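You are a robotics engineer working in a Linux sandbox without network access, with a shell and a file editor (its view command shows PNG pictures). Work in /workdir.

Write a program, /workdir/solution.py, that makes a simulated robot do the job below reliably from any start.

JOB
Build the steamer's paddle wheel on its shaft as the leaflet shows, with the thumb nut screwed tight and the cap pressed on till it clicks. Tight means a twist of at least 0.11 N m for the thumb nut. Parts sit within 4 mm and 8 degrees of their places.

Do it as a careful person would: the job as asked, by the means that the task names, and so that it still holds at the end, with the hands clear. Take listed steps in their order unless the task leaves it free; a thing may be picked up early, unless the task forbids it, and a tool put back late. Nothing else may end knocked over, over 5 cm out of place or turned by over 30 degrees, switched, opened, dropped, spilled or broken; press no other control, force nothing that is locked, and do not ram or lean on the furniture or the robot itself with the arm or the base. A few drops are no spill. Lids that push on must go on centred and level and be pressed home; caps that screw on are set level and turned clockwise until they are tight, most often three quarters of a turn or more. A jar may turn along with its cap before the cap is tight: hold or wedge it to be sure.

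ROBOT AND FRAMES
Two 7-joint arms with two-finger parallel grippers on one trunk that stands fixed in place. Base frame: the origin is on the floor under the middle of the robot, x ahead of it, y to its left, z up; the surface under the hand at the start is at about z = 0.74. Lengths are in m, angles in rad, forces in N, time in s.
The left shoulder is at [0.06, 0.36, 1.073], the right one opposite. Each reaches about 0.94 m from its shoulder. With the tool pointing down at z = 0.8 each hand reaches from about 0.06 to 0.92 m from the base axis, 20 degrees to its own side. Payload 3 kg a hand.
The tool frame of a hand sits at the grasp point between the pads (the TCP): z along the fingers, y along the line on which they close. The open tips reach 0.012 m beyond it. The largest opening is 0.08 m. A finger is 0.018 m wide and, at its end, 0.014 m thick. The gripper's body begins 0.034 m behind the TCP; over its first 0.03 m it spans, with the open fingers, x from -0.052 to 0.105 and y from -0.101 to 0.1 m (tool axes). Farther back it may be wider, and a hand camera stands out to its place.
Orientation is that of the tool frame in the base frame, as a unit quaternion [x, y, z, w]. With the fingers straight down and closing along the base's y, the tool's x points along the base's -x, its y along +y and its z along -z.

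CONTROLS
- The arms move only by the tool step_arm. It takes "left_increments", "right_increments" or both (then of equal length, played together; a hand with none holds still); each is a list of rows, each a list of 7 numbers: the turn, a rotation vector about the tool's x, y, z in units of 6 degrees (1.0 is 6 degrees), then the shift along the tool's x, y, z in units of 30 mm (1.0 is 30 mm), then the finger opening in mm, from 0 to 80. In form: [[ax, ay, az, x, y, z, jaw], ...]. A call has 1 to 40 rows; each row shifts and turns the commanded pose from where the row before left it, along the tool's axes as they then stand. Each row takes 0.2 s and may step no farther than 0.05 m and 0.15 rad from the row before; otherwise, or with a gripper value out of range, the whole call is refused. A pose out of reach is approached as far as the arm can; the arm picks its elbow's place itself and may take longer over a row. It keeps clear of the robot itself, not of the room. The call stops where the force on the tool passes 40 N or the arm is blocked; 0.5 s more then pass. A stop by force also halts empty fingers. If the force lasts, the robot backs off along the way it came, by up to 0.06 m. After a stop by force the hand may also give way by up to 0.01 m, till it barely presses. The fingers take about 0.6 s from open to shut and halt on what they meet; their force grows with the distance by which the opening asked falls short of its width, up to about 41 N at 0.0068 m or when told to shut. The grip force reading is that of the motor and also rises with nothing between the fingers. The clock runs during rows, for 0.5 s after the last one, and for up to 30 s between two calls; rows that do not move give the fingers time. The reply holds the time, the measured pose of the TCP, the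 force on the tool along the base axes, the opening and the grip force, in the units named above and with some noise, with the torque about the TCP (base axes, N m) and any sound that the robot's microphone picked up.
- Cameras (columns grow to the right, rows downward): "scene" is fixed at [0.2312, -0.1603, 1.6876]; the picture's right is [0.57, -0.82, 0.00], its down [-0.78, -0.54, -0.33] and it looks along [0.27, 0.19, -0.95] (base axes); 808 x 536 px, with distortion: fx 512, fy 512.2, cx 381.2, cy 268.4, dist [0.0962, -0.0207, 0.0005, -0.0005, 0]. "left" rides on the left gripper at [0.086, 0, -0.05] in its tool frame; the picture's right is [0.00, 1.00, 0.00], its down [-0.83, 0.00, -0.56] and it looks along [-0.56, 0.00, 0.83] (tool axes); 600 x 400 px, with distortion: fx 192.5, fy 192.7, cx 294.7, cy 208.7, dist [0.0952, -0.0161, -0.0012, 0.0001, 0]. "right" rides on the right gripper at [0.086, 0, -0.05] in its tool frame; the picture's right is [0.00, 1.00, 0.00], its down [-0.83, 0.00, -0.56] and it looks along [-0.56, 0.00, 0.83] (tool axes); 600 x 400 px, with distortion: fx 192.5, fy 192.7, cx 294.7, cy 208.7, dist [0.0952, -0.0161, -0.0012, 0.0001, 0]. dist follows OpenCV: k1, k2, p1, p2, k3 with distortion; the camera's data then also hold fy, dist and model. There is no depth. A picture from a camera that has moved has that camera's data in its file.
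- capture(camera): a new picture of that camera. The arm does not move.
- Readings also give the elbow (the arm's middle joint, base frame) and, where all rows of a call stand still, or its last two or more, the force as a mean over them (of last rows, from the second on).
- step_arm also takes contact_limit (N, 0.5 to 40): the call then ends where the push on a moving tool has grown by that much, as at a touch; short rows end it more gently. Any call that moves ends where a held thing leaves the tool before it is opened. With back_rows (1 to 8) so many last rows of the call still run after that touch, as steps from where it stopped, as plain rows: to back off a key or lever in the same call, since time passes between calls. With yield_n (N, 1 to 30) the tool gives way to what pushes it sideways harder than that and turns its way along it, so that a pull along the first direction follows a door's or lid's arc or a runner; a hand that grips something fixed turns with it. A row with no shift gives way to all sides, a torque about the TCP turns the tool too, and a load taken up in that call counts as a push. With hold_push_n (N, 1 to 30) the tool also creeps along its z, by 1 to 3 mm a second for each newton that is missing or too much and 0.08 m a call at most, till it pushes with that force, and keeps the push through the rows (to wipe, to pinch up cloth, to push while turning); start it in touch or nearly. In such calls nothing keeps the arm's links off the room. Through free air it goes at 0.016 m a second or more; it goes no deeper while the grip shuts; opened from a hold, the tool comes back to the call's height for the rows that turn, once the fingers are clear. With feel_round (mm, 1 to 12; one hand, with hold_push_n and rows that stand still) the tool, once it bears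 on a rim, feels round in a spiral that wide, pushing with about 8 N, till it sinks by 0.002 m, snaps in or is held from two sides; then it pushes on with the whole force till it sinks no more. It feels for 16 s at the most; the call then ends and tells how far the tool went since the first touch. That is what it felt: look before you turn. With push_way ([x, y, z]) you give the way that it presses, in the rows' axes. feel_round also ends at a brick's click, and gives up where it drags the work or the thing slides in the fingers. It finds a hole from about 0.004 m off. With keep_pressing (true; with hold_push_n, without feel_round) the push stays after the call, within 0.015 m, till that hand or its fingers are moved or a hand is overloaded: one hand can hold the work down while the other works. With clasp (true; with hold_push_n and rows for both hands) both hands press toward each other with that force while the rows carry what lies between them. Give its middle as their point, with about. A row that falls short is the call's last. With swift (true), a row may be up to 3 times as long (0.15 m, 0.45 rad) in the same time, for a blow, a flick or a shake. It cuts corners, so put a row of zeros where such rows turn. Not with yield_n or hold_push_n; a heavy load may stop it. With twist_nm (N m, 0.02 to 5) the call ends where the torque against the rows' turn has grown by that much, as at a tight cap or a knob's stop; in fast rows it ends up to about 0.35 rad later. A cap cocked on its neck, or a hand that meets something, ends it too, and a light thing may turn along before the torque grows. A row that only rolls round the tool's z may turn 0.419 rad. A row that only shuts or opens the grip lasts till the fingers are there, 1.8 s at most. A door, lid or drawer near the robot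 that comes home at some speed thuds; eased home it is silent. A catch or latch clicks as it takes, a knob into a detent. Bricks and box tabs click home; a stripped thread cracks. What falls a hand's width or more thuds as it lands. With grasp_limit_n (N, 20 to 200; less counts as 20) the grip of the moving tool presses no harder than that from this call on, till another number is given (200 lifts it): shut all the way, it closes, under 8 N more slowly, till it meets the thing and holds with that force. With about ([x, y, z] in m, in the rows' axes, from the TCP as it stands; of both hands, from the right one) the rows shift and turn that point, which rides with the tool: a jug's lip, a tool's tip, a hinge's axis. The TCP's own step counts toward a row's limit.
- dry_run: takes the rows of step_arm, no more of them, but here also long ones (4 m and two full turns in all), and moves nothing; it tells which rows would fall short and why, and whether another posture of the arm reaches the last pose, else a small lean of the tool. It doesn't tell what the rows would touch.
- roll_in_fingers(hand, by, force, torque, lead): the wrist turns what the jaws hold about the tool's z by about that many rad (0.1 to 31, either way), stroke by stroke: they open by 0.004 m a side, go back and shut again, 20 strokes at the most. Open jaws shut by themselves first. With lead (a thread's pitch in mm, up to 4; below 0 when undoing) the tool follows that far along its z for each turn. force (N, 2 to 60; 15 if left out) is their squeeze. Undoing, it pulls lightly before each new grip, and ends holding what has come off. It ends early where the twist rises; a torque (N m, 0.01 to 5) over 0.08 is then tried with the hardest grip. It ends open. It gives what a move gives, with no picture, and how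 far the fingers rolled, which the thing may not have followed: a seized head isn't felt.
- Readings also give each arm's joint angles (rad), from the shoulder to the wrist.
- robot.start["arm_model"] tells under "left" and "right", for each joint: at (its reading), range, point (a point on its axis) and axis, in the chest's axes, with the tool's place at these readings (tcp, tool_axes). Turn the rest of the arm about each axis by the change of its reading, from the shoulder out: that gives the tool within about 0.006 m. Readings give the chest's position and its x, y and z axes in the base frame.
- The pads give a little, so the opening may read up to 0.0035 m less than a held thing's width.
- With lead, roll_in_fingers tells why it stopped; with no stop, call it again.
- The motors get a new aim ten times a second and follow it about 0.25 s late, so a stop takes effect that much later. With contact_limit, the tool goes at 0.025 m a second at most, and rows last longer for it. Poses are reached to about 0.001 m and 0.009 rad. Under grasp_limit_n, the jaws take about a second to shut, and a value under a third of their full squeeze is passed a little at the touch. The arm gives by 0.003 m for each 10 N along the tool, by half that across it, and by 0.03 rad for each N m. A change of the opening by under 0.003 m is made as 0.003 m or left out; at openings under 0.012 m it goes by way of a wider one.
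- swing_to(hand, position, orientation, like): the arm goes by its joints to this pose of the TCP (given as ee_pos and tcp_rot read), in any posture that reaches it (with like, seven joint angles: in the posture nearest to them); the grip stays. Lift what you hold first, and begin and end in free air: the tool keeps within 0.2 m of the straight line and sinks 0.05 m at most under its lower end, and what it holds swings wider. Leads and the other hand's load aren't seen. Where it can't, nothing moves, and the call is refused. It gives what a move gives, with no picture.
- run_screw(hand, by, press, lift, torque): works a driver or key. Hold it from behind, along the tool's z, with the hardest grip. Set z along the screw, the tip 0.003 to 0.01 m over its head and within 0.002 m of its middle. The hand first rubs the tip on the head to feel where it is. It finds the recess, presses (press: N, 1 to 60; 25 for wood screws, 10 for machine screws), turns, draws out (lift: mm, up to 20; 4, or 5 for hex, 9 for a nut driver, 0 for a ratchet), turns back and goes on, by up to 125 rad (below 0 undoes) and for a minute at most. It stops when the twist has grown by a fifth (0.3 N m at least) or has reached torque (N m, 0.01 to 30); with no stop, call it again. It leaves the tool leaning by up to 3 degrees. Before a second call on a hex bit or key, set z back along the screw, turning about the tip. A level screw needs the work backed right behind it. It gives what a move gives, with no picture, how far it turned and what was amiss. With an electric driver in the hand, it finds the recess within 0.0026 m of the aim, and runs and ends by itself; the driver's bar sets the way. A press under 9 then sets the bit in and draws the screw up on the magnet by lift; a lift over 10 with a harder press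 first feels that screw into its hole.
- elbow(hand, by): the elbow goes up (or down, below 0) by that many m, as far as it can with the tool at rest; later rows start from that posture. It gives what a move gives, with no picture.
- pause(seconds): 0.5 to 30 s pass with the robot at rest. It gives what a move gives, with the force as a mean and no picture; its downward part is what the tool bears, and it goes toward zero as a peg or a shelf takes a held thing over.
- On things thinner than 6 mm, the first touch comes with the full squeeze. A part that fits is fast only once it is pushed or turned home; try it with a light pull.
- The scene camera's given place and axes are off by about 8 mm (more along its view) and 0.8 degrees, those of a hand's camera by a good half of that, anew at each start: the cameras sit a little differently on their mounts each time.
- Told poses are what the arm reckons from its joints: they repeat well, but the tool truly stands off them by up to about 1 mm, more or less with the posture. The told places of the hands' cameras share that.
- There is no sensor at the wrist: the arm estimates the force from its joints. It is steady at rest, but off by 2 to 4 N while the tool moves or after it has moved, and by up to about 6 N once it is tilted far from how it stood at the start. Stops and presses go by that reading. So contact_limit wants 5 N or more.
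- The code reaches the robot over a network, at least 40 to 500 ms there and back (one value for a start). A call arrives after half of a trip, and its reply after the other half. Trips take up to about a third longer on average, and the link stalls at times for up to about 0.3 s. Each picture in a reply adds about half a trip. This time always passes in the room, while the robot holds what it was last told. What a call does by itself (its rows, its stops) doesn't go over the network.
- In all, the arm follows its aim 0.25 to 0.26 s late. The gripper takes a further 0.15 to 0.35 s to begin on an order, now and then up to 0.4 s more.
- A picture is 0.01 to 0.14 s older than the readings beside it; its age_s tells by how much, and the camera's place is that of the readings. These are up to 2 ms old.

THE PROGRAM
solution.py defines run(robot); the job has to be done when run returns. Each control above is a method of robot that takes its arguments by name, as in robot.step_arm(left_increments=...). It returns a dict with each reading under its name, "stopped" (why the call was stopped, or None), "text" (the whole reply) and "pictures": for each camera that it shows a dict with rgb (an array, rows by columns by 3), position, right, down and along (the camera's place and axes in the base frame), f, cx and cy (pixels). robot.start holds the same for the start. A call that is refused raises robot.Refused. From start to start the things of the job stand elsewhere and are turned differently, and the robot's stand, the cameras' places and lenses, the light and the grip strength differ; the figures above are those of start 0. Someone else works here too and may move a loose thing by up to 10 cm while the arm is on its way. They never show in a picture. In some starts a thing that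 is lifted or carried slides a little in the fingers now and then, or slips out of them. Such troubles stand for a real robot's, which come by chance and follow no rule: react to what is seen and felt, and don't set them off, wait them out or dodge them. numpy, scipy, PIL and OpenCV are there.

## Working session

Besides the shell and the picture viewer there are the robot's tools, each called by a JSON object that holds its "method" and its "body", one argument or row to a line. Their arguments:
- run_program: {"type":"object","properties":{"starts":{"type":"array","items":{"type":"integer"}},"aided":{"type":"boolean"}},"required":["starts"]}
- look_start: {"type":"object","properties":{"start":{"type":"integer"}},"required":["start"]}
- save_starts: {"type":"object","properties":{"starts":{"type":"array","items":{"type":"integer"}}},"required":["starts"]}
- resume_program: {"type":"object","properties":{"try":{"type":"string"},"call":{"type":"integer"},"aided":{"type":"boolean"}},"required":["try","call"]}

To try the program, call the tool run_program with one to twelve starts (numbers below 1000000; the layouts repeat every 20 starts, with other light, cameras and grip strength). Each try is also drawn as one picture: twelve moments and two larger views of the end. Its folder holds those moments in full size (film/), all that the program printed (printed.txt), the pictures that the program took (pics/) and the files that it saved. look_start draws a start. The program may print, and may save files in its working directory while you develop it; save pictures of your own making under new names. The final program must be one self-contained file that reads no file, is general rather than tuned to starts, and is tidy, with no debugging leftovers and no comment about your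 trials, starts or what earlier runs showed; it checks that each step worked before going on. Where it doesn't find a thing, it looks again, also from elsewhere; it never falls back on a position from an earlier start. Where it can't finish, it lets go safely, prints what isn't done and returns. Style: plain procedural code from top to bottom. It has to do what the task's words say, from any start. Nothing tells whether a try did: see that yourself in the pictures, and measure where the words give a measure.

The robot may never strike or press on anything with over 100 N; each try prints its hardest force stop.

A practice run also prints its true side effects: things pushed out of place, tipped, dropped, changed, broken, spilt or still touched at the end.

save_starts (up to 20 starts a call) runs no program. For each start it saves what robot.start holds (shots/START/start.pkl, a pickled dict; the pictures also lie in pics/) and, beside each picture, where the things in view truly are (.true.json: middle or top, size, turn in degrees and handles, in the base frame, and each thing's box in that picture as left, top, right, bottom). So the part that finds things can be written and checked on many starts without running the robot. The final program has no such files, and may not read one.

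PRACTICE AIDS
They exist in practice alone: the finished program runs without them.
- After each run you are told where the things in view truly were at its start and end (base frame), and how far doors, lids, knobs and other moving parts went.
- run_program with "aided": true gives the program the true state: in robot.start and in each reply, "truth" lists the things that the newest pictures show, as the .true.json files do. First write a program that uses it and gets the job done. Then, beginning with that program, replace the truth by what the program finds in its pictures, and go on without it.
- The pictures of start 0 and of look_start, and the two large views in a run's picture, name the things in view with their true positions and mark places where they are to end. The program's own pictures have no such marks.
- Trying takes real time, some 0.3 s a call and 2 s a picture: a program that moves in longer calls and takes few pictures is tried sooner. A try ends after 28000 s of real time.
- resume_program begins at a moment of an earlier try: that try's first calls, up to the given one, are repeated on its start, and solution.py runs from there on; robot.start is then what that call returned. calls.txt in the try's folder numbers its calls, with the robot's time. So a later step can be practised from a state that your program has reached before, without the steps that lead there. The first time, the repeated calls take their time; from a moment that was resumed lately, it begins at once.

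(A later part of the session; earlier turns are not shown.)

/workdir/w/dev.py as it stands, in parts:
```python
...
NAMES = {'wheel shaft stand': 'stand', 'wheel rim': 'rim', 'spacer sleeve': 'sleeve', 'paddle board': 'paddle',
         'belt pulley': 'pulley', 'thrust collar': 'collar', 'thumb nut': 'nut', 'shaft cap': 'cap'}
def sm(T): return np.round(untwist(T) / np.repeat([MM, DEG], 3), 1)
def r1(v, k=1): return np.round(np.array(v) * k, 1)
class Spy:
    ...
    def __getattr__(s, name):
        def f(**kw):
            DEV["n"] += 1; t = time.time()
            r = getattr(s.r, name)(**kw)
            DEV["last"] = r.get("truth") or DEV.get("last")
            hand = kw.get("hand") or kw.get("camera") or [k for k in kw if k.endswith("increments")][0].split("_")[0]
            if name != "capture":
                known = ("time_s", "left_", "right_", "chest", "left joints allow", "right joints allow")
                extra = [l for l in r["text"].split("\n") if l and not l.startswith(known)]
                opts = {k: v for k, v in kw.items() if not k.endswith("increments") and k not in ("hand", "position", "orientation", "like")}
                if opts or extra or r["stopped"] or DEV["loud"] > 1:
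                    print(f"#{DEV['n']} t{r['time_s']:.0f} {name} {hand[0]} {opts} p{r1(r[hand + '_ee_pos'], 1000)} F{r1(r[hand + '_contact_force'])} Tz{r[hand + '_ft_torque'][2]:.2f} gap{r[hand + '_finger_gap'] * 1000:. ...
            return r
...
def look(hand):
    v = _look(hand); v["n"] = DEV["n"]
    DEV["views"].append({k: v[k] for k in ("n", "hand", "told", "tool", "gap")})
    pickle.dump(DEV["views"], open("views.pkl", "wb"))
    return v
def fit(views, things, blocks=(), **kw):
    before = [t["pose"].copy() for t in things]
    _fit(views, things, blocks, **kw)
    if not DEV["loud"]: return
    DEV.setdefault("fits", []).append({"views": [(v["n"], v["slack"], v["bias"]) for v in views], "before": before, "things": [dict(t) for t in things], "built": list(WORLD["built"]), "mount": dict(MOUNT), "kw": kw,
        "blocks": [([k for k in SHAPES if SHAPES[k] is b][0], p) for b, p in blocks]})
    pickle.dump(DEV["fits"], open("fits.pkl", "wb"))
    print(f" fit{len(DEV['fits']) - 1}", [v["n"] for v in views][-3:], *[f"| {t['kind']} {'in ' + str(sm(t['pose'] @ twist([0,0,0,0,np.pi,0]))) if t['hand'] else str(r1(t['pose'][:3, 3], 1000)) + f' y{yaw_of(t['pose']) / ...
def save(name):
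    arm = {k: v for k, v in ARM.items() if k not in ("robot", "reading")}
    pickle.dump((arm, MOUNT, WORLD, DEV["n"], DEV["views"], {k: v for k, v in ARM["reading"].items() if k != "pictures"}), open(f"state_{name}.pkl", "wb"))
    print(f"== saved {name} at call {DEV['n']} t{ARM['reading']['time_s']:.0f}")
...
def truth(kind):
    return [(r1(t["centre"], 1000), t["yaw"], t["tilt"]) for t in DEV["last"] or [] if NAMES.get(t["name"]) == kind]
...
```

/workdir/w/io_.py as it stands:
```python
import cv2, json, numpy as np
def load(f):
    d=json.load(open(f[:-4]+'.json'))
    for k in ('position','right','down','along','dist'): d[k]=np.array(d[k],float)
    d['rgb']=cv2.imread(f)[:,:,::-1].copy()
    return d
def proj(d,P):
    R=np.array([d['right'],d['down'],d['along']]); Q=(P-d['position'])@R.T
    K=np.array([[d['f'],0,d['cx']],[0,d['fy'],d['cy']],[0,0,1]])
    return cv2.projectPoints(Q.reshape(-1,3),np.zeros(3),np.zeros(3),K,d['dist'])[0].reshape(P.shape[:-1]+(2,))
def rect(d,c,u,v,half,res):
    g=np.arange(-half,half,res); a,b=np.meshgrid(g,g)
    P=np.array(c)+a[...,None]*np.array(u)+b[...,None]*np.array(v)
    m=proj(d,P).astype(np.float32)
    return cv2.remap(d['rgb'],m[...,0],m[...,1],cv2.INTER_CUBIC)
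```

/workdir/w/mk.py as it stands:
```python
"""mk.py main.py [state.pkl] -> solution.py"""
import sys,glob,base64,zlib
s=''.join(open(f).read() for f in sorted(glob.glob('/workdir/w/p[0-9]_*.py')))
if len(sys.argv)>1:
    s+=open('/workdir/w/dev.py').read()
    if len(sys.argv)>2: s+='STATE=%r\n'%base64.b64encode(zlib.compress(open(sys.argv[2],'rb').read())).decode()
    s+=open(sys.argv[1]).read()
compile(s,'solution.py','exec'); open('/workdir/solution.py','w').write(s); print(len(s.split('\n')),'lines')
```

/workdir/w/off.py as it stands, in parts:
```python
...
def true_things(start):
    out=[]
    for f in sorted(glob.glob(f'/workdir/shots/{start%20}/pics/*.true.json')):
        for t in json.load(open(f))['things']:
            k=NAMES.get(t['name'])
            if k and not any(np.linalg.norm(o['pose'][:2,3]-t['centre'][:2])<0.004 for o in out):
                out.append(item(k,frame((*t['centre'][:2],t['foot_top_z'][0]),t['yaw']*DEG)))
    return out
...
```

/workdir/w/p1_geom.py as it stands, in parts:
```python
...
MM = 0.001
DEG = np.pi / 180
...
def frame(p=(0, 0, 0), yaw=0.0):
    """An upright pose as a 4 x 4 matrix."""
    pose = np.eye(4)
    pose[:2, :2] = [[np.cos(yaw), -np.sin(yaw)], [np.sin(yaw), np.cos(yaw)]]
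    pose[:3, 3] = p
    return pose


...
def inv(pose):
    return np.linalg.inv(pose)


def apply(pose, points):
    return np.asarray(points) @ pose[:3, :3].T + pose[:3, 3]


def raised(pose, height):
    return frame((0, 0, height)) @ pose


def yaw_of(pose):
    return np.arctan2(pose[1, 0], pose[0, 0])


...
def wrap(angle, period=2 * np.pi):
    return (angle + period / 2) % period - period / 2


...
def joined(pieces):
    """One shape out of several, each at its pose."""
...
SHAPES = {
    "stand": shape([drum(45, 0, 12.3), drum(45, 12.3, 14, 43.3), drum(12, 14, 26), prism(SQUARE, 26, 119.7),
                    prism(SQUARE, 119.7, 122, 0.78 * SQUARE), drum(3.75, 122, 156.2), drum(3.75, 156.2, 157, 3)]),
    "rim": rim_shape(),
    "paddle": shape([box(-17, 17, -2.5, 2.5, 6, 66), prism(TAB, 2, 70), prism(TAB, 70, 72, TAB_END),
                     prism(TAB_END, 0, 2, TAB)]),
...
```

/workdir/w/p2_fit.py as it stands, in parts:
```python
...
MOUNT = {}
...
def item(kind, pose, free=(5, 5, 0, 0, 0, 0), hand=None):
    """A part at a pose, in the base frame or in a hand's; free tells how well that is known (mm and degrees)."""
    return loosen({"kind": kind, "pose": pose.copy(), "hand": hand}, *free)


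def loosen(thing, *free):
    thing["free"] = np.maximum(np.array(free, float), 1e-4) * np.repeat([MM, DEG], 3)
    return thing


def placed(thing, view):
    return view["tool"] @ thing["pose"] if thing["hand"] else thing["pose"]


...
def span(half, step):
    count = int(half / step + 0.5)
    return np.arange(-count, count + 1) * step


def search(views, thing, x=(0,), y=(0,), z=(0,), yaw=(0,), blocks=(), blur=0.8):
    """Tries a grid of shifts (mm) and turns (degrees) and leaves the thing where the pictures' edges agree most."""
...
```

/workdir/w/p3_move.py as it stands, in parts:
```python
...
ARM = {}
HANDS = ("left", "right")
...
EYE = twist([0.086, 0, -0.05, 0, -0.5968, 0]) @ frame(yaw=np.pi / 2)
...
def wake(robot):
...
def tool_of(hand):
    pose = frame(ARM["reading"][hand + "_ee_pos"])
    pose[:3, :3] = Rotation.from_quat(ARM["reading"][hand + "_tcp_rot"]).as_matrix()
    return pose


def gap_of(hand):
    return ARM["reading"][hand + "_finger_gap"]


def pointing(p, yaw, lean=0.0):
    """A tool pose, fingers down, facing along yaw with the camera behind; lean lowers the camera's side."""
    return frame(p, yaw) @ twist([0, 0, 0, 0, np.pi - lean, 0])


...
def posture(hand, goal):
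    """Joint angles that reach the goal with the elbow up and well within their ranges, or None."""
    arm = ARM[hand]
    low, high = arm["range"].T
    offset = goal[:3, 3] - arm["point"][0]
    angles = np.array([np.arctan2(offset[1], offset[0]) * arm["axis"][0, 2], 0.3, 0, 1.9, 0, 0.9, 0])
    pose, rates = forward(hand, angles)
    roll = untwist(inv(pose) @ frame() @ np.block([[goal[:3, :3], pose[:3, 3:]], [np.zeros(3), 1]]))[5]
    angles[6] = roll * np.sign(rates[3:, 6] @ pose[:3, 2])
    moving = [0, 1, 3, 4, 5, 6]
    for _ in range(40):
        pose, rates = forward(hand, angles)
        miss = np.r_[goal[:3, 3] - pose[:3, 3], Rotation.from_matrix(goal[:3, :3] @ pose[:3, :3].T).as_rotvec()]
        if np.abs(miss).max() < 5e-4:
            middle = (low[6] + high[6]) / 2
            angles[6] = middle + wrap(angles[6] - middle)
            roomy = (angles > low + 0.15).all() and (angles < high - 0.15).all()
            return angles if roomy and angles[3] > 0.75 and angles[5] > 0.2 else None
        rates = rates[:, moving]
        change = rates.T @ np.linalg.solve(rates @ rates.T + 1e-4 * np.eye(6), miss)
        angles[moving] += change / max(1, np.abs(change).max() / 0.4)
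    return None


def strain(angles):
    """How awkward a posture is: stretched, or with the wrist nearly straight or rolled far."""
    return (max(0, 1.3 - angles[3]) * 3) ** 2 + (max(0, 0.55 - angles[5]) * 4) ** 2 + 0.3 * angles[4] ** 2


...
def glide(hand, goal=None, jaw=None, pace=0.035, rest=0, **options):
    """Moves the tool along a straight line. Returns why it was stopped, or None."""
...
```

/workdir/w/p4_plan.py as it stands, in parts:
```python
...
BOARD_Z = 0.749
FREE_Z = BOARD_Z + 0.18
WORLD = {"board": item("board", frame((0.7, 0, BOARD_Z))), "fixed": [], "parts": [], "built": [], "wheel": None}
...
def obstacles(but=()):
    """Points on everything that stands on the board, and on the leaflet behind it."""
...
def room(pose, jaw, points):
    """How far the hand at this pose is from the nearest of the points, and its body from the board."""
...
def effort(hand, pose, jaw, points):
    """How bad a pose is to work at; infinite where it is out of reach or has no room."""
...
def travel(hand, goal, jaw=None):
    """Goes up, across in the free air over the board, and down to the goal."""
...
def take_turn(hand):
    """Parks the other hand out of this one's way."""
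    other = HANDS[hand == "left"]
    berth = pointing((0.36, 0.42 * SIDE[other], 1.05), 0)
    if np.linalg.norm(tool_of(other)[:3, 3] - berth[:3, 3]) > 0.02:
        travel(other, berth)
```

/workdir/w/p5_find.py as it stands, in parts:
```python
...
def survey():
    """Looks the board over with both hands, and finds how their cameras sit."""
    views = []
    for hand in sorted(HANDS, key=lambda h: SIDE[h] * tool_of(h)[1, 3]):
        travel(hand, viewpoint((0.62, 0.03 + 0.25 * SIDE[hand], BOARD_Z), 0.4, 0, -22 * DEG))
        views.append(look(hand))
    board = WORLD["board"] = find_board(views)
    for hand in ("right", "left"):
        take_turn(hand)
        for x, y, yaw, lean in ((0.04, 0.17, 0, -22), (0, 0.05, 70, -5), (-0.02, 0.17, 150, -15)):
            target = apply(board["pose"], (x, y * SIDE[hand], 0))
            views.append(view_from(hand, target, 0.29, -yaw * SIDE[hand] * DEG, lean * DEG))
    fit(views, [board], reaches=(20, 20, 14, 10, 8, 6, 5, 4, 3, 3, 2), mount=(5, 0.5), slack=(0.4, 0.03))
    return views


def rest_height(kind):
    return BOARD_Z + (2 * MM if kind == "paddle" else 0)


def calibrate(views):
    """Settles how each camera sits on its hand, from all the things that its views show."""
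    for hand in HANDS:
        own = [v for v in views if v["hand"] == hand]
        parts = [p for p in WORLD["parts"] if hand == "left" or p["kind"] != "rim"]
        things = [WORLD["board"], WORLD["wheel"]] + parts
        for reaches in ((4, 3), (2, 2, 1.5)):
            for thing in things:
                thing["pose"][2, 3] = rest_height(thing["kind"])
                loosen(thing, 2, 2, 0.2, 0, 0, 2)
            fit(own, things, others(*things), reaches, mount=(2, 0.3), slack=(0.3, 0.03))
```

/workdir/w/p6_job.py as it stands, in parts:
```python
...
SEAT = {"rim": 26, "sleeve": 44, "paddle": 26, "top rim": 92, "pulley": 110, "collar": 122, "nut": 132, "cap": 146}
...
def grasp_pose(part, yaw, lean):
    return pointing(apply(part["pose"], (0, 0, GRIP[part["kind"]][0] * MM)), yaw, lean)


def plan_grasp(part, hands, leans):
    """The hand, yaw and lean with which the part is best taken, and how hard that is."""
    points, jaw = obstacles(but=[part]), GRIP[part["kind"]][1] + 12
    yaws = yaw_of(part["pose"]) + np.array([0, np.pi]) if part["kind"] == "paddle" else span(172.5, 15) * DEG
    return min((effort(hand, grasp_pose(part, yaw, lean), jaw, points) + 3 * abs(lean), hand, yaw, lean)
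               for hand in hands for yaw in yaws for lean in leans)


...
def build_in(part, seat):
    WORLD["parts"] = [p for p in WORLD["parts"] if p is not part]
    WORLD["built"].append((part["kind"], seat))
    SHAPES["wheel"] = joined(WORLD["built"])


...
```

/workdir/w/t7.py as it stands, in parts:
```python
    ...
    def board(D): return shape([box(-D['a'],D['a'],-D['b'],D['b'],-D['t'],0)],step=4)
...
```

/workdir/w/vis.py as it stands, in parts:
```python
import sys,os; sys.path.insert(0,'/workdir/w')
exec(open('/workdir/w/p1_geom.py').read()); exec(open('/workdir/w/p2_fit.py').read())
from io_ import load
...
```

```bash
cd /workdir; python3 - <<'E'
import re
s=open('w/p1_geom.py').read()
s=s.rstrip('\n')+'''
RACK_PLACES = [frame((x, y, 2 * MM), np.pi / 2) for y in (-0.262, -0.19) for x in (-0.08, -0.02, 0.04, 0.1)]
FITTINGS = [("peg", frame((0.1, 0.11, 0))), ("rack", frame((0.01, -0.19, 0))), ("rack", frame((0.01, -0.262, 0)))]
SHAPES["kit"] = joined([("board", frame()), FITTINGS[0]] + [("paddle", place) for place in RACK_PLACES])
'''
open('w/p1_geom.py','w').write(s)
s=open('w/p5_find.py').read()
s=s.replace('''    fit(views, [board], reaches=(20, 20, 14, 10, 8, 6, 5, 4, 3, 3, 2), mount=(5, 0.5), slack=(0.4, 0.03))
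    return views
''','''    fit(views, [board], reaches=(20, 14, 10, 6), mount=(5, 0.5), slack=(0.4, 0.03))
    board["kind"] = "kit"
    for reaches in ((8, 6, 5), (4, 3, 3), (2, 2, 1.5)):
        board["pose"][2, 3] = BOARD_Z
        fit(views, [board], reaches=reaches, mount=(5, 0.5), slack=(0.3, 0.03))
    WORLD["fixed"] = [item(kind, board["pose"] @ place) for kind, place in FITTINGS]
    return views
''')
s=s[:s.index('def calibrate(')].rstrip('\n')+'\n'
open('w/p5_find.py','w').write(s)
s=open('w/dev.py').read()
s=s.replace('if l and not l.startswith(known)]','if l.strip() and not l.strip().startswith(known)]')
open('w/dev.py','w').write(s)
E
cat > w/t17.py <<'E'
from off import *
# feasibility of the whole job in the 20 layouts, by the planner alone
class R: pass
def setup(s):
    r=R(); r.start=pickle.load(open(f'/workdir/shots/{s}/start.pkl','rb')); wake(r)
    T=true_things(s); P=[t for t in T if t['kind']=='paddle']
    yaw=wrap(yaw_of(P[0]['pose'])+np.pi/2,np.pi); b=frame(np.r_[np.mean([p['pose'][:2,3] for p in P],0),BOARD_Z],yaw)@frame((-.01,.226,0))
    WORLD.update(board=item('kit',b),fixed=[item(k,b@p) for k,p in FITTINGS],parts=[t for t in T if t['kind']!='stand'],built=[('stand',np.eye(4))])
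    w=[t for t in T if t['kind']=='stand'][0]; w['kind']='wheel'; WORLD['wheel']=w; SHAPES['wheel']=joined(WORLD['built']); return len(P),len(T)
def part_of(kind): return [p for p in WORLD["parts"] if p["kind"] == kind][0]
def seat_of(name): return frame((0, 0, SEAT[name] * MM))
if __name__=='__main__':
  for s in range(20):
    n=setup(s); w=WORLD['wheel']['pose']; out=f"{s} {n} w{np.round(apply(inv(WORLD['board']['pose']),w[:3,3])[:2]*1000)}"
    def pl(p,leans=[0]):
        global out
        e=[plan_grasp(p,[h],leans)[0] for h in HANDS]; out+=f" {p['kind'][:3]}[{np.linalg.norm(p['pose'][:2,3]-w[:2,3])*1000:.0f}] {e[0]:.1f}/{e[1]:.1f}"
    p=part_of('rim'); pl(p); build_in(p,seat_of('rim')); p=part_of('sleeve'); pl(p); build_in(p,seat_of('sleeve'))
    for k in range(8): build_in(part_of('paddle'),frame(yaw=k*np.pi/4)@frame((.048,0,.026)))
    p=part_of('rim'); pl(p); build_in(p,seat_of('top rim'))
    for k in ('pulley','collar','nut','cap'): p=part_of(k); pl(p); build_in(p,seat_of(k))
    print(out)
E
cd w; time python3 t17.py
```

```text
0 (8, 16) w[-19. -15.] rim[248] inf/0.0 sle[99] 0.3/0.2 rim[253] 0.3/inf pul[156] 4.6/4.7 col[124] inf/3.6 nut[176] inf/inf cap[145] 0.3/0.1
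1 (8, 16) w[49. 30.] rim[269] inf/inf sle[185] 1.4/0.0 rim[207] 0.1/inf pul[163] 1.0/0.0 col[84] inf/inf nut[170] 1.8/0.0 cap[110] inf/inf
2 (8, 16) w[-13. -13.] rim[191] inf/0.1 sle[143] 0.5/inf rim[250] 0.5/0.0 pul[125] 2.2/inf col[135] 1.1/1.5 nut[153] inf/inf cap[123] 2.5/inf
3 (8, 16) w[-46.  15.] rim[214] 0.7/0.0 sle[156] inf/0.0 rim[255] 0.0/inf pul[186] 0.1/inf col[189] inf/1.0 nut[83] inf/inf cap[115] inf/inf
4 (8, 16) w[126.   1.] rim[299] 0.7/0.0 sle[220] 0.0/0.4 rim[214] 0.0/inf pul[262] 0.6/0.0 col[133] 0.7/0.7 nut[166] 0.0/0.0 cap[224] inf/inf
5 (8, 16) w[ 97. -23.] rim[307] inf/inf sle[213] inf/0.0 rim[171] 0.8/inf pul[235] 1.8/0.6 col[219] inf/0.0 nut[161] inf/inf cap[171] inf/0.0
6 (8, 16) w[-23.  63.] rim[171] 0.3/inf sle[136] 0.1/inf rim[181] 0.0/inf pul[217] inf/1.2 col[199] inf/0.0 nut[128] 1.9/1.8 cap[98] inf/inf
7 (8, 16) w[-108.  -17.] rim[248] 1.6/0.1 sle[127] 0.0/0.0 rim[301] 0.1/inf pul[96] inf/inf col[187] 0.0/0.0 nut[107] inf/inf cap[152] 1.6/0.2
8 (8, 16) w[-92.  -9.] rim[243] inf/inf sle[142] 0.0/0.0 rim[283] 0.0/inf pul[230] 0.1/inf col[152] 0.0/inf nut[108] inf/inf cap[132] 1.3/0.6
9 (8, 16) w[-114.   11.] rim[222] 1.6/0.0 sle[104] 0.3/0.0 rim[307] 0.0/inf pul[125] 3.0/3.1 col[98] inf/inf nut[106] inf/inf cap[185] 0.0/0.0
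10 (8, 16) w[ 42. -17.] rim[268] 0.1/inf sle[125] inf/0.6 rim[239] 0.0/inf pul[151] 0.0/0.1 col[125] 2.2/2.6 nut[189] 0.2/0.0 cap[121] inf/inf
11 (8, 16) w[-58. -14.] rim[192] inf/0.0 sle[196] 0.3/0.0 rim[270] 0.1/inf pul[150] 0.5/0.7 col[187] 4.0/4.3 nut[103] inf/inf cap[209] 3.5/3.9
12 (8, 16) w[123.  -9.] rim[209] 1.6/0.1 sle[81] inf/inf rim[278] inf/0.0 pul[259] 0.9/1.5 col[300] 1.4/inf nut[88] inf/inf cap[129] 1.3/1.3
13 (8, 16) w[16. -1.] rim[243] 0.8/0.2 sle[79] 2.6/2.9 rim[230] 0.0/inf pul[140] 0.1/0.4 col[129] inf/inf nut[99] inf/inf cap[220] 0.9/2.1
14 (8, 16) w[-2. 58.] rim[183] 1.5/inf sle[102] 0.0/0.0 rim[180] 0.0/inf pul[127] 2.6/1.4 col[133] 1.1/0.4 nut[116] inf/inf cap[293] 3.3/inf
15 (8, 16) w[ 38. -28.] rim[278] 1.9/inf sle[124] 0.0/inf rim[279] 0.0/inf pul[173] 1.9/0.1 col[131] 1.8/1.1 nut[132] 1.6/0.7 cap[206] inf/4.1
16 (8, 16) w[14.  0.] rim[243] 0.5/inf sle[77] 2.8/2.8 rim[228] 0.0/inf pul[136] 0.5/0.2 col[143] inf/inf nut[86] inf/inf cap[187] inf/inf
17 (8, 16) w[ 20. -30.] rim[273] inf/0.0 sle[192] 0.0/0.4 rim[256] 0.5/inf pul[108] inf/inf col[118] inf/inf nut[126] inf/inf cap[130] inf/inf
18 (8, 16) w[ 25. -58.] rim[300] 0.8/0.0 sle[137] 0.0/0.0 rim[283] 0.0/inf pul[185] 0.7/inf col[122] 4.5/4.6 nut[137] 0.1/0.6 cap[111] inf/inf
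19 (8, 16) w[41. -1.] rim[255] 1.7/inf sle[117] 0.0/inf rim[223] 0.1/inf pul[130] 2.4/1.2 col[112] inf/inf nut[101] inf/inf cap[155] 0.6/0.2
real	0m17.935s
user	0m18.152s
sys	0m0.120s
```

```bash
cd /workdir/w; cat > t18.py <<'E'
from t17 import *
setup(1); p=part_of('rim'); print(p['pose'][:3,3]); pts=obstacles(but=[p])
for yaw in span(180,30):
    g=grasp_pose(p,yaw*DEG,0); a=posture('left',g); b=posture('left',raised(g,FREE_Z+.06-g[2,3]))
    print(yaw,round(room(g,37,pts),4),None if a is None else np.round(a,2),None if b is None else np.round(b,2))
print(ARM['left']['range'].T, ARM['left']['point'][0])
E
python3 t18.py
```

```text
[0.472 0.377 0.749]
-180 0.0135 None [-0.04 -0.29  0.    2.62 -0.    0.82 -3.18]
-150 0.021 None [-0.04 -0.29  0.    2.62 -0.    0.82 -2.66]
-120 0.04 None [-0.04 -0.29  0.    2.62 -0.    0.82 -2.14]
-90 0.04 None [-0.04 -0.29  0.    2.62 -0.    0.82 -1.61]
-60 0.04 None [-0.04 -0.29  0.    2.62 -0.    0.82 -1.09]
-30 0.0213 None [-0.04 -0.29  0.    2.62 -0.    0.82 -0.56]
0 0.0135 None [-0.04 -0.29  0.    2.62 -0.    0.82 -0.04]
30 0.021 None [-0.04 -0.29  0.    2.62 -0.    0.82  0.48]
60 0.026 None [-0.04 -0.29  0.    2.62 -0.    0.82  1.01]
90 0.0065 None [-0.04 -0.29  0.    2.62 -0.    0.82  1.53]
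120 0.026 None None
150 0.0213 None None
180 0.0135 None [-0.04 -0.29  0.    2.62 -0.    0.82 -3.18]
[[-2.86234 -1.72788 -2.86234  0.10472 -2.86234 -0.57596 -3.64774]
 [ 2.86234  1.72788  2.86234  3.03687  2.86234  3.12414  2.07694]] [0.06   0.3599 1.0728]
```

```bash
cd /workdir/w; sed -i 's/return angles if roomy and angles\[3\] > 0.75 and angles\[5\] > 0.2 else None/return angles if roomy and angles[3] > 0.75 else None/; s/(max(0, 0.55 - angles\[5\]) \* 4) \*\* 2/(max(0, 0.45 - angles[5]) * 2) ** 2/' p3_move.py; python3 t18.py | head -4; python3 t17.py
```

```text
[0.472 0.377 0.749]
-180 0.0135 [-0.04  0.34  0.    2.64 -0.    0.15 -3.18] [-0.04 -0.29  0.    2.62 -0.    0.82 -3.18]
-150 0.021 [-0.04  0.34  0.    2.64 -0.    0.15 -2.66] [-0.04 -0.29  0.    2.62 -0.    0.82 -2.66]
-120 0.04 [-0.04  0.34  0.    2.64 -0.    0.15 -2.14] [-0.04 -0.29  0.    2.62 -0.    0.82 -2.14]
0 (8, 16) w[-19. -15.] rim[248] 0.3/0.0 sle[99] 0.0/0.2 rim[253] 0.0/inf pul[156] 4.6/4.7 col[124] 2.4/3.2 nut[176] inf/inf cap[145] 0.1/0.1
1 (8, 16) w[49. 30.] rim[269] 0.3/inf sle[185] 0.2/0.0 rim[207] 0.0/inf pul[163] 0.1/0.0 col[84] inf/inf nut[170] 0.2/0.0 cap[110] inf/inf
2 (8, 16) w[-13. -13.] rim[191] 0.4/0.0 sle[143] 0.5/1.6 rim[250] 0.0/0.0 pul[125] 1.7/2.2 col[135] 1.1/0.9 nut[153] inf/inf cap[123] 2.5/2.7
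3 (8, 16) w[-46.  15.] rim[214] 0.1/0.0 sle[156] inf/0.0 rim[255] 0.0/inf pul[186] 0.1/inf col[189] inf/1.0 nut[83] inf/inf cap[115] inf/inf
4 (8, 16) w[126.   1.] rim[299] 0.0/0.0 sle[220] 0.0/0.1 rim[214] 0.0/inf pul[262] 0.0/0.0 col[133] 0.7/0.7 nut[166] 0.0/0.0 cap[224] inf/inf
5 (8, 16) w[ 97. -23.] rim[307] 0.6/inf sle[213] 0.3/0.0 rim[171] 0.6/inf pul[235] 0.2/0.0 col[219] 0.6/0.0 nut[161] inf/inf cap[171] 0.3/0.0
6 (8, 16) w[-23.  63.] rim[171] 0.0/inf sle[136] 0.1/inf rim[181] 0.0/inf pul[217] inf/1.2 col[199] inf/0.0 nut[128] 1.9/1.7 cap[98] inf/inf
7 (8, 16) w[-108.  -17.] rim[248] 0.2/0.1 sle[127] 0.0/0.0 rim[301] 0.0/inf pul[96] inf/inf col[187] 0.0/0.0 nut[107] inf/inf cap[152] 0.2/0.2
8 (8, 16) w[-92.  -9.] rim[243] 0.3/inf sle[142] 0.0/0.0 rim[283] 0.0/inf pul[230] 0.1/inf col[152] 0.0/inf nut[108] inf/inf cap[132] 1.2/0.6
9 (8, 16) w[-114.   11.] rim[222] 0.2/0.0 sle[104] 0.0/0.0 rim[307] 0.0/inf pul[125] 3.0/3.1 col[98] inf/inf nut[106] inf/inf cap[185] 0.0/0.0
10 (8, 16) w[ 42. -17.] rim[268] 0.0/inf sle[125] inf/0.6 rim[239] 0.0/inf pul[151] 0.0/0.1 col[125] 2.2/2.6 nut[189] 0.0/0.0 cap[121] inf/inf
11 (8, 16) w[-58. -14.] rim[192] 0.3/0.0 sle[196] 0.3/0.0 rim[270] 0.0/inf pul[150] 0.5/0.7 col[187] 4.0/4.3 nut[103] inf/inf cap[209] 3.5/3.9
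12 (8, 16) w[123.  -9.] rim[209] 0.2/0.0 sle[81] inf/inf rim[278] 0.4/0.0 pul[259] 0.1/0.2 col[300] 1.3/1.7 nut[88] inf/inf cap[129] 1.3/1.2
13 (8, 16) w[16. -1.] rim[243] 0.1/0.2 sle[79] 2.6/2.9 rim[230] 0.0/inf pul[140] 0.1/0.0 col[129] inf/inf nut[99] inf/inf cap[220] 0.9/1.0
14 (8, 16) w[-2. 58.] rim[183] 0.2/inf sle[102] 0.0/0.0 rim[180] 0.0/inf pul[127] 1.4/1.3 col[133] 1.1/0.4 nut[116] inf/inf cap[293] 3.3/3.6
15 (8, 16) w[ 38. -28.] rim[278] 0.2/inf sle[124] 0.0/inf rim[279] 0.0/inf pul[173] 0.2/0.1 col[131] 1.0/1.0 nut[132] 0.6/0.7 cap[206] inf/4.1
16 (8, 16) w[14.  0.] rim[243] 0.0/inf sle[77] 2.8/2.8 rim[228] 0.0/inf pul[136] 0.1/0.2 col[143] inf/inf nut[86] inf/inf cap[187] inf/inf
17 (8, 16) w[ 20. -30.] rim[273] 0.4/0.0 sle[192] 0.0/0.4 rim[256] 0.0/inf pul[108] inf/inf col[118] inf/inf nut[126] inf/inf cap[130] inf/inf
18 (8, 16) w[ 25. -58.] rim[300] 0.1/0.0 sle[137] 0.0/0.0 rim[283] 0.0/inf pul[185] 0.7/inf col[122] 4.5/4.6 nut[137] 0.1/0.1 cap[111] inf/inf
19 (8, 16) w[41. -1.] rim[255] 0.2/inf sle[117] 0.0/inf rim[223] 0.0/inf pul[130] 1.2/1.2 col[112] inf/inf nut[101] inf/inf cap[155] 0.1/0.0
```

```bash
cd /workdir; cat > w/p6_job.py <<'E'


# ---------------------------------------------------------------- handling the parts

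# For each kind of part: the height of the grip over its foot and its width there (mm), and the turn that repeats it.
GRIP = {"rim": (20, 25, 90), "sleeve": (49, 22, 0), "paddle": (64, 5, 180), "pulley": (14.5, 44, 90),
        "collar": (14, 22, 0), "nut": (17, 26, 0), "cap": (15.5, 16, 0)}
SEAT = {"rim": 26, "sleeve": 44, "top rim": 92, "pulley": 110, "collar": 122, "nut": 132, "cap": 146}
SLOTS = [frame(yaw=n * np.pi / 4) @ frame((48 * MM, 0, 26 * MM)) for n in range(8)]
SHAFT_TIP = 0.157
PADDLE_LEAN = 18 * DEG


def others(*things):
    """What else is known to stand about, as shapes that may hide these things."""
    near = [t for t in WORLD["fixed"] + WORLD["parts"] + [WORLD["wheel"]]
            if not t["hand"] and not any(t is thing for thing in things)]
    return [(SHAPES[t["kind"]], t["pose"]) for t in near]


def grasp_pose(part, yaw, lean):
    return pointing(apply(part["pose"], (0, 0, GRIP[part["kind"]][0] * MM)), yaw, lean)


def plan_grasp(part, hands, leans):
    """The hand, yaw and lean with which the part is best taken, and how hard that is."""
    points, jaw = obstacles(but=[part]), GRIP[part["kind"]][1] + 12
    yaws = yaw_of(part["pose"]) + np.array([0, np.pi]) if part["kind"] == "paddle" else span(172.5, 15) * DEG
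    return min((effort(hand, grasp_pose(part, yaw, lean), jaw, points) + 3 * abs(lean), hand, yaw, lean)
               for hand in hands for yaw in yaws for lean in leans)


def standing(thing, shift=2, turn=2):
    """Readies a thing that stands upright at a known height for a fit."""
    thing["pose"][2, 3] = rest_height(thing["kind"])
    return loosen(thing, shift, shift, 0.4, 0, 0, turn * (thing["kind"] in ("wheel", "rim", "paddle", "pulley")))


def pick(part, hand, yaw, lean):
    kind = part["kind"]
    height, width, period = GRIP[kind]
    take_turn(hand)
    travel(hand, raised(grasp_pose(part, yaw, lean), 0.05), jaw=width + 12)
    views = [look(hand)]
    search(views, part, span(4, 1), span(4, 1), yaw=span(6, 1.5) if period else (0,), blocks=others(part))
    fit(views, [standing(part)], others(part))
    if kind == "paddle":
        part["pose"] = frame(part["pose"][:3, 3], yaw + np.pi + wrap(yaw_of(part["pose"]) - yaw, np.pi))
        yaw = yaw_of(part["pose"]) + np.pi
    goal = grasp_pose(part, yaw, lean)
    glide(hand, raised(goal, 0.018))
    glide(hand, goal, pace=0.005, contact_limit=8)
    views.append(look(hand))
    fit(views, [standing(part)], others(part), reaches=(2, 1.5))
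    part["pose"][2, 3] = rest_height(kind)
    glide(hand, jaw=0)
    part.update(pose=inv(tool_of(hand)) @ part["pose"], hand=hand)
    part["pose"][1, 3] -= apply(part["pose"], (0, 0, height * MM))[1]
    ARM[hand]["load"] = part
    glide(hand, raised(ARM[hand]["aim"], 0.012), pace=0.006)


def seat_pose(seat, turn=0.0):
    return WORLD["wheel"]["pose"] @ seat @ frame(yaw=turn)


def plan_seat(part, seat):
    """The turn about its own axis at which the held part is best brought to its seat."""
    points = obstacles(but=[WORLD["wheel"]])
    turns = [0] if part["kind"] == "paddle" else np.arange(0, 360, GRIP[part["kind"]][2] or 15) * DEG
    poses = [seat_pose(seat, turn) @ inv(part["pose"]) for turn in turns]
    return min((effort(part["hand"], raised(p, max(0, BOARD_Z + 0.12 - p[2, 3]) * (part["kind"] != "paddle")), 40,
                       points), turn) for p, turn in zip(poses, turns))


def line_up(part, seat, turn, entry):
    """Brings the held part's foot just over where it enters, steering by pictures of both."""
    hand, wheel = part["hand"], WORLD["wheel"]
    loosen(part, 0.6, 0.6, 0.4, 0.3, 0.3, 1 * bool(GRIP[part["kind"]][2]))

    def over(height):
        return raised(seat_pose(seat, turn), entry - seat[2, 3] + height) @ inv(part["pose"])

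    travel(hand, over(0.025))
    views = [look(hand)]
    search(views, wheel, span(4, 1), span(4, 1), yaw=span(4, 2), blocks=[(SHAPES[part["kind"]], placed(part, views[0]))])
    fit(views, [standing(wheel), part], others(wheel))
    glide(hand, over(0.005), pace=0.01)
    views.append(look(hand))
    fit(views, [standing(wheel), part], others(wheel), reaches=(2, 1.5))


def let_go(hand, rise=0.04):
    part = ARM[hand]["load"]
    glide(hand, jaw=GRIP[part["kind"]][1] + 12)
    part.update(pose=tool_of(hand) @ part["pose"], hand=None)
    ARM[hand]["load"] = None
    glide(hand, raised(ARM[hand]["aim"], rise), pace=0.02)


def build_in(part, seat):
    WORLD["parts"] = [p for p in WORLD["parts"] if p is not part]
    WORLD["built"].append((part["kind"], seat))
    SHAPES["wheel"] = joined(WORLD["built"])


def put_on(part, seat):
    hand, kind = part["hand"], part["kind"]
    turn = plan_seat(part, seat)[1]
    line_up(part, seat, turn, seat[2, 3] + 6 * MM if kind == "paddle" else SHAFT_TIP)
    goal = seat_pose(seat, turn) @ inv(part["pose"])
    if kind != "paddle":
        goal = raised(goal, max(0, BOARD_Z + SHAFT_TIP - 0.032 - goal[2, 3]))
    glide(hand, goal, pace=0.005, contact_limit=7)
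    print("   short by", sm(inv(goal) @ tool_of(hand)))
    let_go(hand)
    views = [look(hand)]
    part["pose"] = seat_pose(seat, turn)
    loosen(part, 1, 1, 3, 2, 2, 3 * bool(GRIP[kind][2]))
    search(views, part, z=np.arange(-2, 30, 1.0), blocks=others(part))
    fit(views, [standing(WORLD["wheel"]), part], others(part, WORLD["wheel"]))
    print("   on wheel", sm(inv(seat_pose(seat, turn)) @ part["pose"]))
    build_in(part, seat)
E
cat >> w/dev.py <<'E'
def from_truth(robot):
    for t in robot.start['truth']:
        k=NAMES.get(t['name'])
        if not k: continue
        it=item(k,frame((*t['centre'][:2],t['foot_top_z'][0]),t['yaw']*DEG),(2,2,0.5,0,0,2))
        if k=='stand': WORLD['built']=[('stand',np.eye(4))]; SHAPES['wheel']=joined(WORLD['built']); it['kind']='wheel'; WORLD['wheel']=it
        elif k!='paddle' and not any(np.linalg.norm(p['pose']-it['pose'])<0.005 for p in WORLD['parts']): WORLD['parts'].append(it)
    WORLD['parts']+=[item('paddle',WORLD['board']['pose']@p) for p in RACK_PLACES]
    P=np.array([t['centre'][:2] for t in robot.start['truth'] if t['name']=='paddle board'])
    Q=np.array([p['pose'][:2,3] for p in WORLD['parts'][-8:]])
    print('calib err',r1(np.mean([Q[np.linalg.norm(Q-p,axis=1).argmin()]-p for p in P],0),1000),[sm(EYE@MOUNT[h]@inv(EYE)) for h in HANDS],len(WORLD['parts']))
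def paddle_step():
    plans=[(plan_grasp(p,['right'],[PADDLE_LEAN]),n) for n,p in enumerate(WORLD['parts']) if p['kind']=='paddle']
    plan,n=min(plans); p=WORLD['parts'][n]
    pts=obstacles(but=[WORLD['wheel']])
    free=[k for k,s in enumerate(SLOTS) if not any(np.allclose(s,b[1]) for b in WORLD['built'])]
    es=[(effort('right',grasp_pose({'kind':'paddle','pose':seat_pose(SLOTS[k])},yaw_of(seat_pose(SLOTS[k]))+np.pi,PADDLE_LEAN),17,pts),k) for k in free]
    print('paddle',n,r1([pl[0][0] for pl in plans]),'slots',[(k,round(yaw_of(seat_pose(SLOTS[k]))/DEG),round(float(e),1)) for e,k in es])
    pick(p,*plan[1:]); print('gap',gap_of('right'))
    put_on(p,SLOTS[min(es)[1]])
E
cat > w/m1.py <<'E'

def run(robot):
    wake(Spy(robot))
    views=survey(); from_truth(robot)
    save('survey')
    for kind in ('rim','sleeve'):
        p=part_of(kind); plan=plan_grasp(p,HANDS[:1],[0]); print(plan)
        pick(p,*plan[1:]); print('gap',gap_of(plan[1])); save(kind+'_held')
        put_on(p,seat_of(kind)); print(truth(kind),truth('stand')); save(kind)
    for n in range(2):
        paddle_step(); print([t for t in truth('paddle') if t[0][2]>800],truth('stand')); save(f'paddle{n+1}')
E
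python3 w/mk.py w/m1.py
```

```text
895 lines
```

{"method": "run_program", "body": {
  "starts": [0],
  "aided": true
}}

```text
start 0: the program ran to its end; ended at 123 s after 104 calls; force stops 0; side effects: none; picture: runs/011_start0/film.png
truly, at the start (base frame, m): wheel shaft stand middle [0.503, 0.006, 0.827], turned -46.0 degrees; wheel rim middle [0.465, 0.251, 0.758], turned -93.0 degrees; wheel rim middle [0.608, 0.236, 0.758], turned -83.0 degrees; spacer sleeve middle [0.514, 0.104, 0.773], turned 153.0 degrees; paddle board middle [0.432, -0.166, 0.787], turned -93.0 degrees; paddle board middle [0.492, -0.169, 0.787], turned -93.0 degrees; paddle board middle [0.552, -0.172, 0.787], turned -93.0 degrees; paddle board middle [0.612, -0.175, 0.787], turned -93.0 degrees; paddle board middle [0.429, -0.238, 0.787], turned -93.0 degrees; paddle board middle [0.489, -0.241, 0.787], turned -93.0 degrees; paddle board middle [0.549, -0.244, 0.787], turned -93.0 degrees; paddle board middle [0.609, -0.247, 0.787], turned -93.0 degrees; belt pulley middle [0.652, 0.051, 0.755], turned 119.0 degrees; thrust collar middle [0.398, 0.072, 0.754], turned -35.0 degrees; thumb nut middle [0.614, -0.131, 0.756], turned -5.0 degrees; shaft cap middle [0.582, 0.128, 0.757], turned -81.0 degrees
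truly, at the end (base frame, m): wheel shaft stand middle [0.503, 0.006, 0.827], turned -45.0 degrees; wheel rim middle [0.503, 0.006, 0.784], turned -135.0 degrees; wheel rim middle [0.608, 0.236, 0.758], turned -83.0 degrees; spacer sleeve middle [0.502, 0.009, 0.894], turned 150.0 degrees; paddle board middle [0.432, -0.166, 0.787], turned -93.0 degrees; paddle board middle [0.492, -0.169, 0.787], turned -93.0 degrees; paddle board middle [0.551, 0.006, 0.811], turned -1.0 degrees; paddle board middle [0.612, -0.175, 0.787], turned -93.0 degrees; paddle board middle [0.429, -0.238, 0.787], turned -93.0 degrees; paddle board middle [0.489, -0.241, 0.787], turned -93.0 degrees; paddle board middle [0.537, -0.028, 0.811], turned -46.0 degrees; paddle board middle [0.609, -0.247, 0.787], turned -93.0 degrees; belt pulley middle [0.652, 0.051, 0.755], turned 119.0 degrees; thrust collar middle [0.398, 0.072, 0.754], turned -35.0 degrees; thumb nut middle [0.614, -0.131, 0.756], turned -5.0 degrees; shaft cap middle [0.582, 0.128, 0.757], turned -81.0 degrees
3)]
 fit15 [70] | paddle [ 548.5 -243.7  751.1] y87.3 d[-0.5 -0.6  0.1  0.   0.  -1.3] m0.90 n297
#72 t88 step_arm r {'contact_limit': 8} p[ 548.8 -243.5  815.3] F[ 0.8  0.2 -2.1] Tz0.11 gap17.3 gf0 
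 fit16 [70, 73] | paddle [ 548.7 -244.2  751.6] y-93.2 d[ 0.5  0.2  0.6  0.  -0.  -0.5] m0.81 n662
gap 0.0045
 fit17 [79] | wheel [502.9   5.4 750.2] y-45.0 d[-0.2  0.2  1.2  0.   0.  -0. ] m0.86 n2694 | paddle in [ 20.1   0.1  60.4  28.4   0.2 177.1] d[-0.1 -0.2  0.5 -0.2 -0.2  1.1] m0.76 n320
 fit18 [79, 81] | wheel [502.9   5.5 749.9] y-45.0 d[-0.1  0.1  0.9  0.  -0.  -0. ] m0.85 n5288 | paddle in [ 20.3  -0.1  60.4  28.3  -0.1 177.1] d[ 0.2  0.2 -0.   0.2  0.1 -0. ] m0.91 n673
#82 t100 step_arm r {'contact_limit': 7} p[536.4 -27.4 839.8] F[ 1.6 -0.9 -1.1] Tz0.26 gap4.5 gf41 
   short by [-0.6 -0.4 -0.  -0.1 -0.1  0.3]
 fit19 [85] | wheel [502.8   5.8 749.8] y-44.7 d[-0.3  0.1  0.8  0.  -0.   0.2] m0.78 n2921 | paddle [537.3 -28.1 775.6] y-45.9 d[ 0.1  0.6 -0.3  0.2 -0.3 -0.9] m0.81 n286
   on wheel [ 0.3  0.2 -0.1  0.2 -0.3 -1.1]
[(array([537., -28., 811.]), -46.0, 0)] [(array([503.,   6., 827.]), -45.0, 0)]
== saved paddle1 at call 85 t102
paddle 10 [1.4 1.3 1.4 inf inf 1.2 inf] slots [(1, 0, 0.1), (2, 45, 0.2), (3, 90, inf), (4, 135, inf), (5, -180, 0.4), (6, -135, 0.8), (7, -90, 0.3)]
 fit20 [89] | paddle [ 552.1 -171.9  751. ] y87.2 d[0.3 0.5 0.  0.  0.  0.2] m0.95 n295
#91 t109 step_arm r {'contact_limit': 8} p[ 552.4 -172.2  814.5] F[-0.8  1.4 -0.9] Tz0.17 gap16.6 gf0 
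 fit21 [89, 92] | paddle [ 552.1 -172.5  751.5] y-92.7 d[ 0.5 -0.   0.5 -0.  -0.   0. ] m0.92 n663
gap 0.0045
 fit22 [98] | wheel [502.5   6.1 749.8] y-44.6 d[ 0.5 -0.   0.8  0.   0.   0.1] m0.81 n2514 | paddle in [ 19.2  -0.   60.3  28.1  -0.1 177. ] d[-0.5  0.1  0.4  0.2 -0.2  0.7] m0.85 n342
 fit23 [98, 100] | wheel [502.5   5.9 749.7] y-44.7 d[ 0.2 -0.1  0.7  0.   0.  -0.1] m0.82 n4939 | paddle in [ 19.3  -0.   60.4  28.1  -0.1 177.1] d[ 0.  -0.  -0.1 -0.   0.  -0. ] m0.85 n678
#101 t120 step_arm r {'contact_limit': 7} p[550.7   6.3 839.2] F[ 1.   1.  -0.1] Tz0.30 gap4.5 gf42 
   short by [-0.2  0.  -0.  -0.1 -0.2 -0.3]
 fit24 [104] | wheel [502.7   6.3 749.9] y-44.6 d[-0.1  0.4  0.9  0.   0.   0.1] m0.72 n2688 | paddle [550.7   6.8 775.5] y-0.6 d[ 0.2  0.6  0.8  0.3  0.2 -0.9] m0.82 n280
   on wheel [ 0.   0.2 -0.3  0.3  0.2 -0.9]
[(array([551.,   6., 811.]), -1.0, 0), (array([537., -28., 811.]), -46.0, 0)] [(array([503.,   6., 827.]), -45.0, 0)]
== saved paddle2 at call 104 t123
```

```bash
cd /workdir; head -48 runs/011_start0/printed.txt | cut -c1-250
```

```text
 fit0 [3, 6] | board [519.5  19.8 748.8] y-2.9 d[ 1.6 -2.1 -0.2  0.   0.   0.1] m0.90 n1607
 fit1 [22, 25, 28] | board [521.8  20.1 748.7] y-3.0 d[ 2.2  0.4 -0.1  0.   0.  -0.1] m0.83 n5325
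 fit2 [22, 25, 28] | kit [521.4  19.7 749.1] y-2.9 d[-0.3 -0.5  0.1  0.  -0.   0. ] m0.74 n11780
 fit3 [22, 25, 28] | kit [521.3  19.5 749. ] y-2.9 d[-0.1 -0.1  0.   0.   0.   0. ] m0.82 n11803
 fit4 [22, 25, 28] | kit [521.3  19.6 749. ] y-2.9 d[-0.  0.  0.  0.  0.  0.] m0.86 n11803
calib err [-0.7 -0.1] [array([-0.1,  1.5, -8.8,  0.3, -0.3,  0.2]), array([-5.8, -3.7,  2.8,  0.2, -0. , -0.1])] 15
== saved survey at call 28 t32
(np.float64(0.32094248785732676), 'left', np.float64(-1.0471975511965976), 0)
 fit5 [31] | rim [465.4 251.  750.8] y-93.0 d[-1.  -0.6  1.8 -0.   0.   0. ] m0.88 n3302
#33 t41 step_arm l {'contact_limit': 8} p[465.7 251.1 770.2] F[-1.2 -1.2  0.6] Tz-0.06 gap36.8 gf0 
 fit6 [31, 34] | rim [465.2 251.  749.8] y-92.9 d[ 0.1 -0.2  0.8 -0.   0.   0.1] m0.52 n6636
gap 0.025
== saved rim_held at call 36 t44
 fit7 [40] | wheel [502.6   3.9 749. ] y-44.7 d[ 0.2 -0.8  0.  -0.   0.  -0.7] m0.76 n275 | rim in [-0.9  0.2 21.2  1.7 -0.1 32.6] d[ 0.7  0.7  0.2 -1.6 -0.6 -0.1] m0.48 n3222
 fit8 [40, 42] | wheel [502.8   3.2 749.1] y-44.6 d[ 0.6 -0.4  0.1 -0.  -0.   0.1] m0.64 n555 | rim in [-0.8  0.3 21.2  1.7 -0.  32.6] d[-0.  -0.   0.  -0.   0.1 -0. ] m0.48 n6420
#43 t54 step_arm l {'contact_limit': 7} p[502.    4.6 890. ] F[0.3 0.3 0.1] Tz-0.12 gap25.0 gf42 stopped in row 11 (left hand): the force on the tool changed by as much as was asked; the commanded pose now lies on the row's line, as far along as the 
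   short by [  0.1   0.3 -16.   -0.2   0.1   0.3]
 fit9 [46] | wheel [503.1   4.1 749.5] y-43.5 d[-0.4  0.9  0.5 -0.   0.   1.1] m0.71 n358 | rim [503.2   5.1 776.9] y-135.0 d[-1.6 -1.   3.8 -0.4  0.4 -0.4] m0.80 n2017
   on wheel [-0.7 -0.6  1.5 -0.4  0.4 -1.5]
[(array([503.,   5., 784.]), -135.0, 0), (array([608., 236., 758.]), -83.0, 0)] [(array([503.,   6., 827.]), -45.0, 0)]
== saved rim at call 46 t56
(np.float64(0.008682890475053572), 'left', np.float64(-1.3089969389957472), 0)
 fit10 [50] | sleeve [514.4 102.3 749.1] y153.0 d[-0.2  0.4  0.1 -0.  -0.  -0. ] m0.96 n233
#52 t64 step_arm l {'contact_limit': 8} p[514.2 102.6 798. ] F[-0.3  0.1  0.6] Tz-0.02 gap33.9 gf0 
 fit11 [50, 53] | sleeve [514.5 102.4 749.6] y153.0 d[ 0.  -0.2  0.6 -0.  -0.  -0. ] m0.71 n578
gap 0.0211
== saved sleeve_held at call 55 t66
 fit12 [59] | wheel [502.9   5.2 750. ] y-44.9 d[ 0.1  0.7  1.  -0.   0.   0.7] m0.84 n2000 | sleeve in [ -0.9   1.   49.    0.1   0.2 132. ] d[-1.1 -0.3  0.5 -0.3 -0.1  0. ] m0.61 n250
 fit13 [59, 61] | wheel [502.7   5.3 750. ] y-44.9 d[-0.2 -0.1  1.  -0.   0.  -0. ] m0.83 n4003 | sleeve in [ -0.7   1.1  49.1   0.2   0.5 132. ] d[ 0.  -0.2 -0.1 -0.3  0.   0. ] m0.70 n497
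#62 t75 step_arm l {'contact_limit': 7} p[502.    6.6 919.2] F[-0.6 -0.1  0.3] Tz0.00 gap21.1 gf41 stopped in row 11 (left hand): the force on the tool changed by as much as was asked; the commanded pose now lies on the row's line, as far along as th
   short by [  0.2   0.1 -45.2  -0.2   0.1  -0. ]
 fit14 [65] | wheel [502.9   5.1 750. ] y-44.9 d[ 0.2  0.   1.   0.   0.  -0. ] m0.75 n1919 | sleeve [502.4   4.9 818.8] y150.1 d[ 0.2  0.5 -0.3  0.5 -0.9 -0. ] m0.48 n114
   on wheel [ 0.3  0.5 24.7  0.5 -0.9  0. ]
[(array([502.,   9., 894.]), 150.0, 2)] [(array([503.,   6., 827.]), -45.0, 0)]
== saved sleeve at call 65 t77
paddle 7 [1.4 1.3 1.2 1.4 inf inf inf inf] slots [(0, -45, 0.1), (1, 0, 0.1), (2, 45, 0.2), (3, 90, inf), (4, 135, inf), (5, -180, 0.4), (6, -135, 0.8), (7, -90, 0.3)]
 fit15 [70] | paddle [ 548.5 -243.7  751.1] y87.3 d[-0.5 -0.6  0.1  0.   0.  -1.3] m0.90 n297
#72 t88 step_arm r {'contact_limit': 8} p[ 548.8 -243.5  815.3] F[ 0.8  0.2 -2.1] Tz0.11 gap17.3 gf0 
 fit16 [70, 73] | paddle [ 548.7 -244.2  751.6] y-93.2 d[ 0.5  0.2  0.6  0.  -0.  -0.5] m0.81 n662
gap 0.0045
 fit17 [79] | wheel [502.9   5.4 750.2] y-45.0 d[-0.2  0.2  1.2  0.   0.  -0. ] m0.86 n2694 | paddle in [ 20.1   0.1  60.4  28.4   0.2 177.1] d[-0.1 -0.2  0.5 -0.2 -0.2  1.1] m0.76 n320
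 fit18 [79, 81] | wheel [502.9   5.5 749.9] y-45.0 d[-0.1  0.1  0.9  0.  -0.  -0. ] m0.85 n5288 | paddle in [ 20.3  -0.1  60.4  28.3  -0.1 177.1] d[ 0.2  0.2 -0.   0.2  0.1 -0. ] m0.91 n673
#82 t100 step_arm r {'contact_limit': 7} p[536.4 -27.4 839.8] F[ 1.6 -0.9 -1.1] Tz0.26 gap4.5 gf41 
   short by [-0.6 -0.4 -0.  -0.1 -0.1  0.3]
 fit19 [85] | wheel [502.8   5.8 749.8] y-44.7 d[-0.3  0.1  0.8  0.  -0.   0.2] m0.78 n2921 | paddle [537.3 -28.1 775.6] y-45.9 d[ 0.1  0.6 -0.3  0.2 -0.3 -0.9] m0.81 n286
   on wheel [ 0.3  0.2 -0.1  0.2 -0.3 -1.1]
[(array([537., -28., 811.]), -46.0, 0)] [(array([503.,   6., 827.]), -45.0, 0)]
== saved paddle1 at call 85 t102
```

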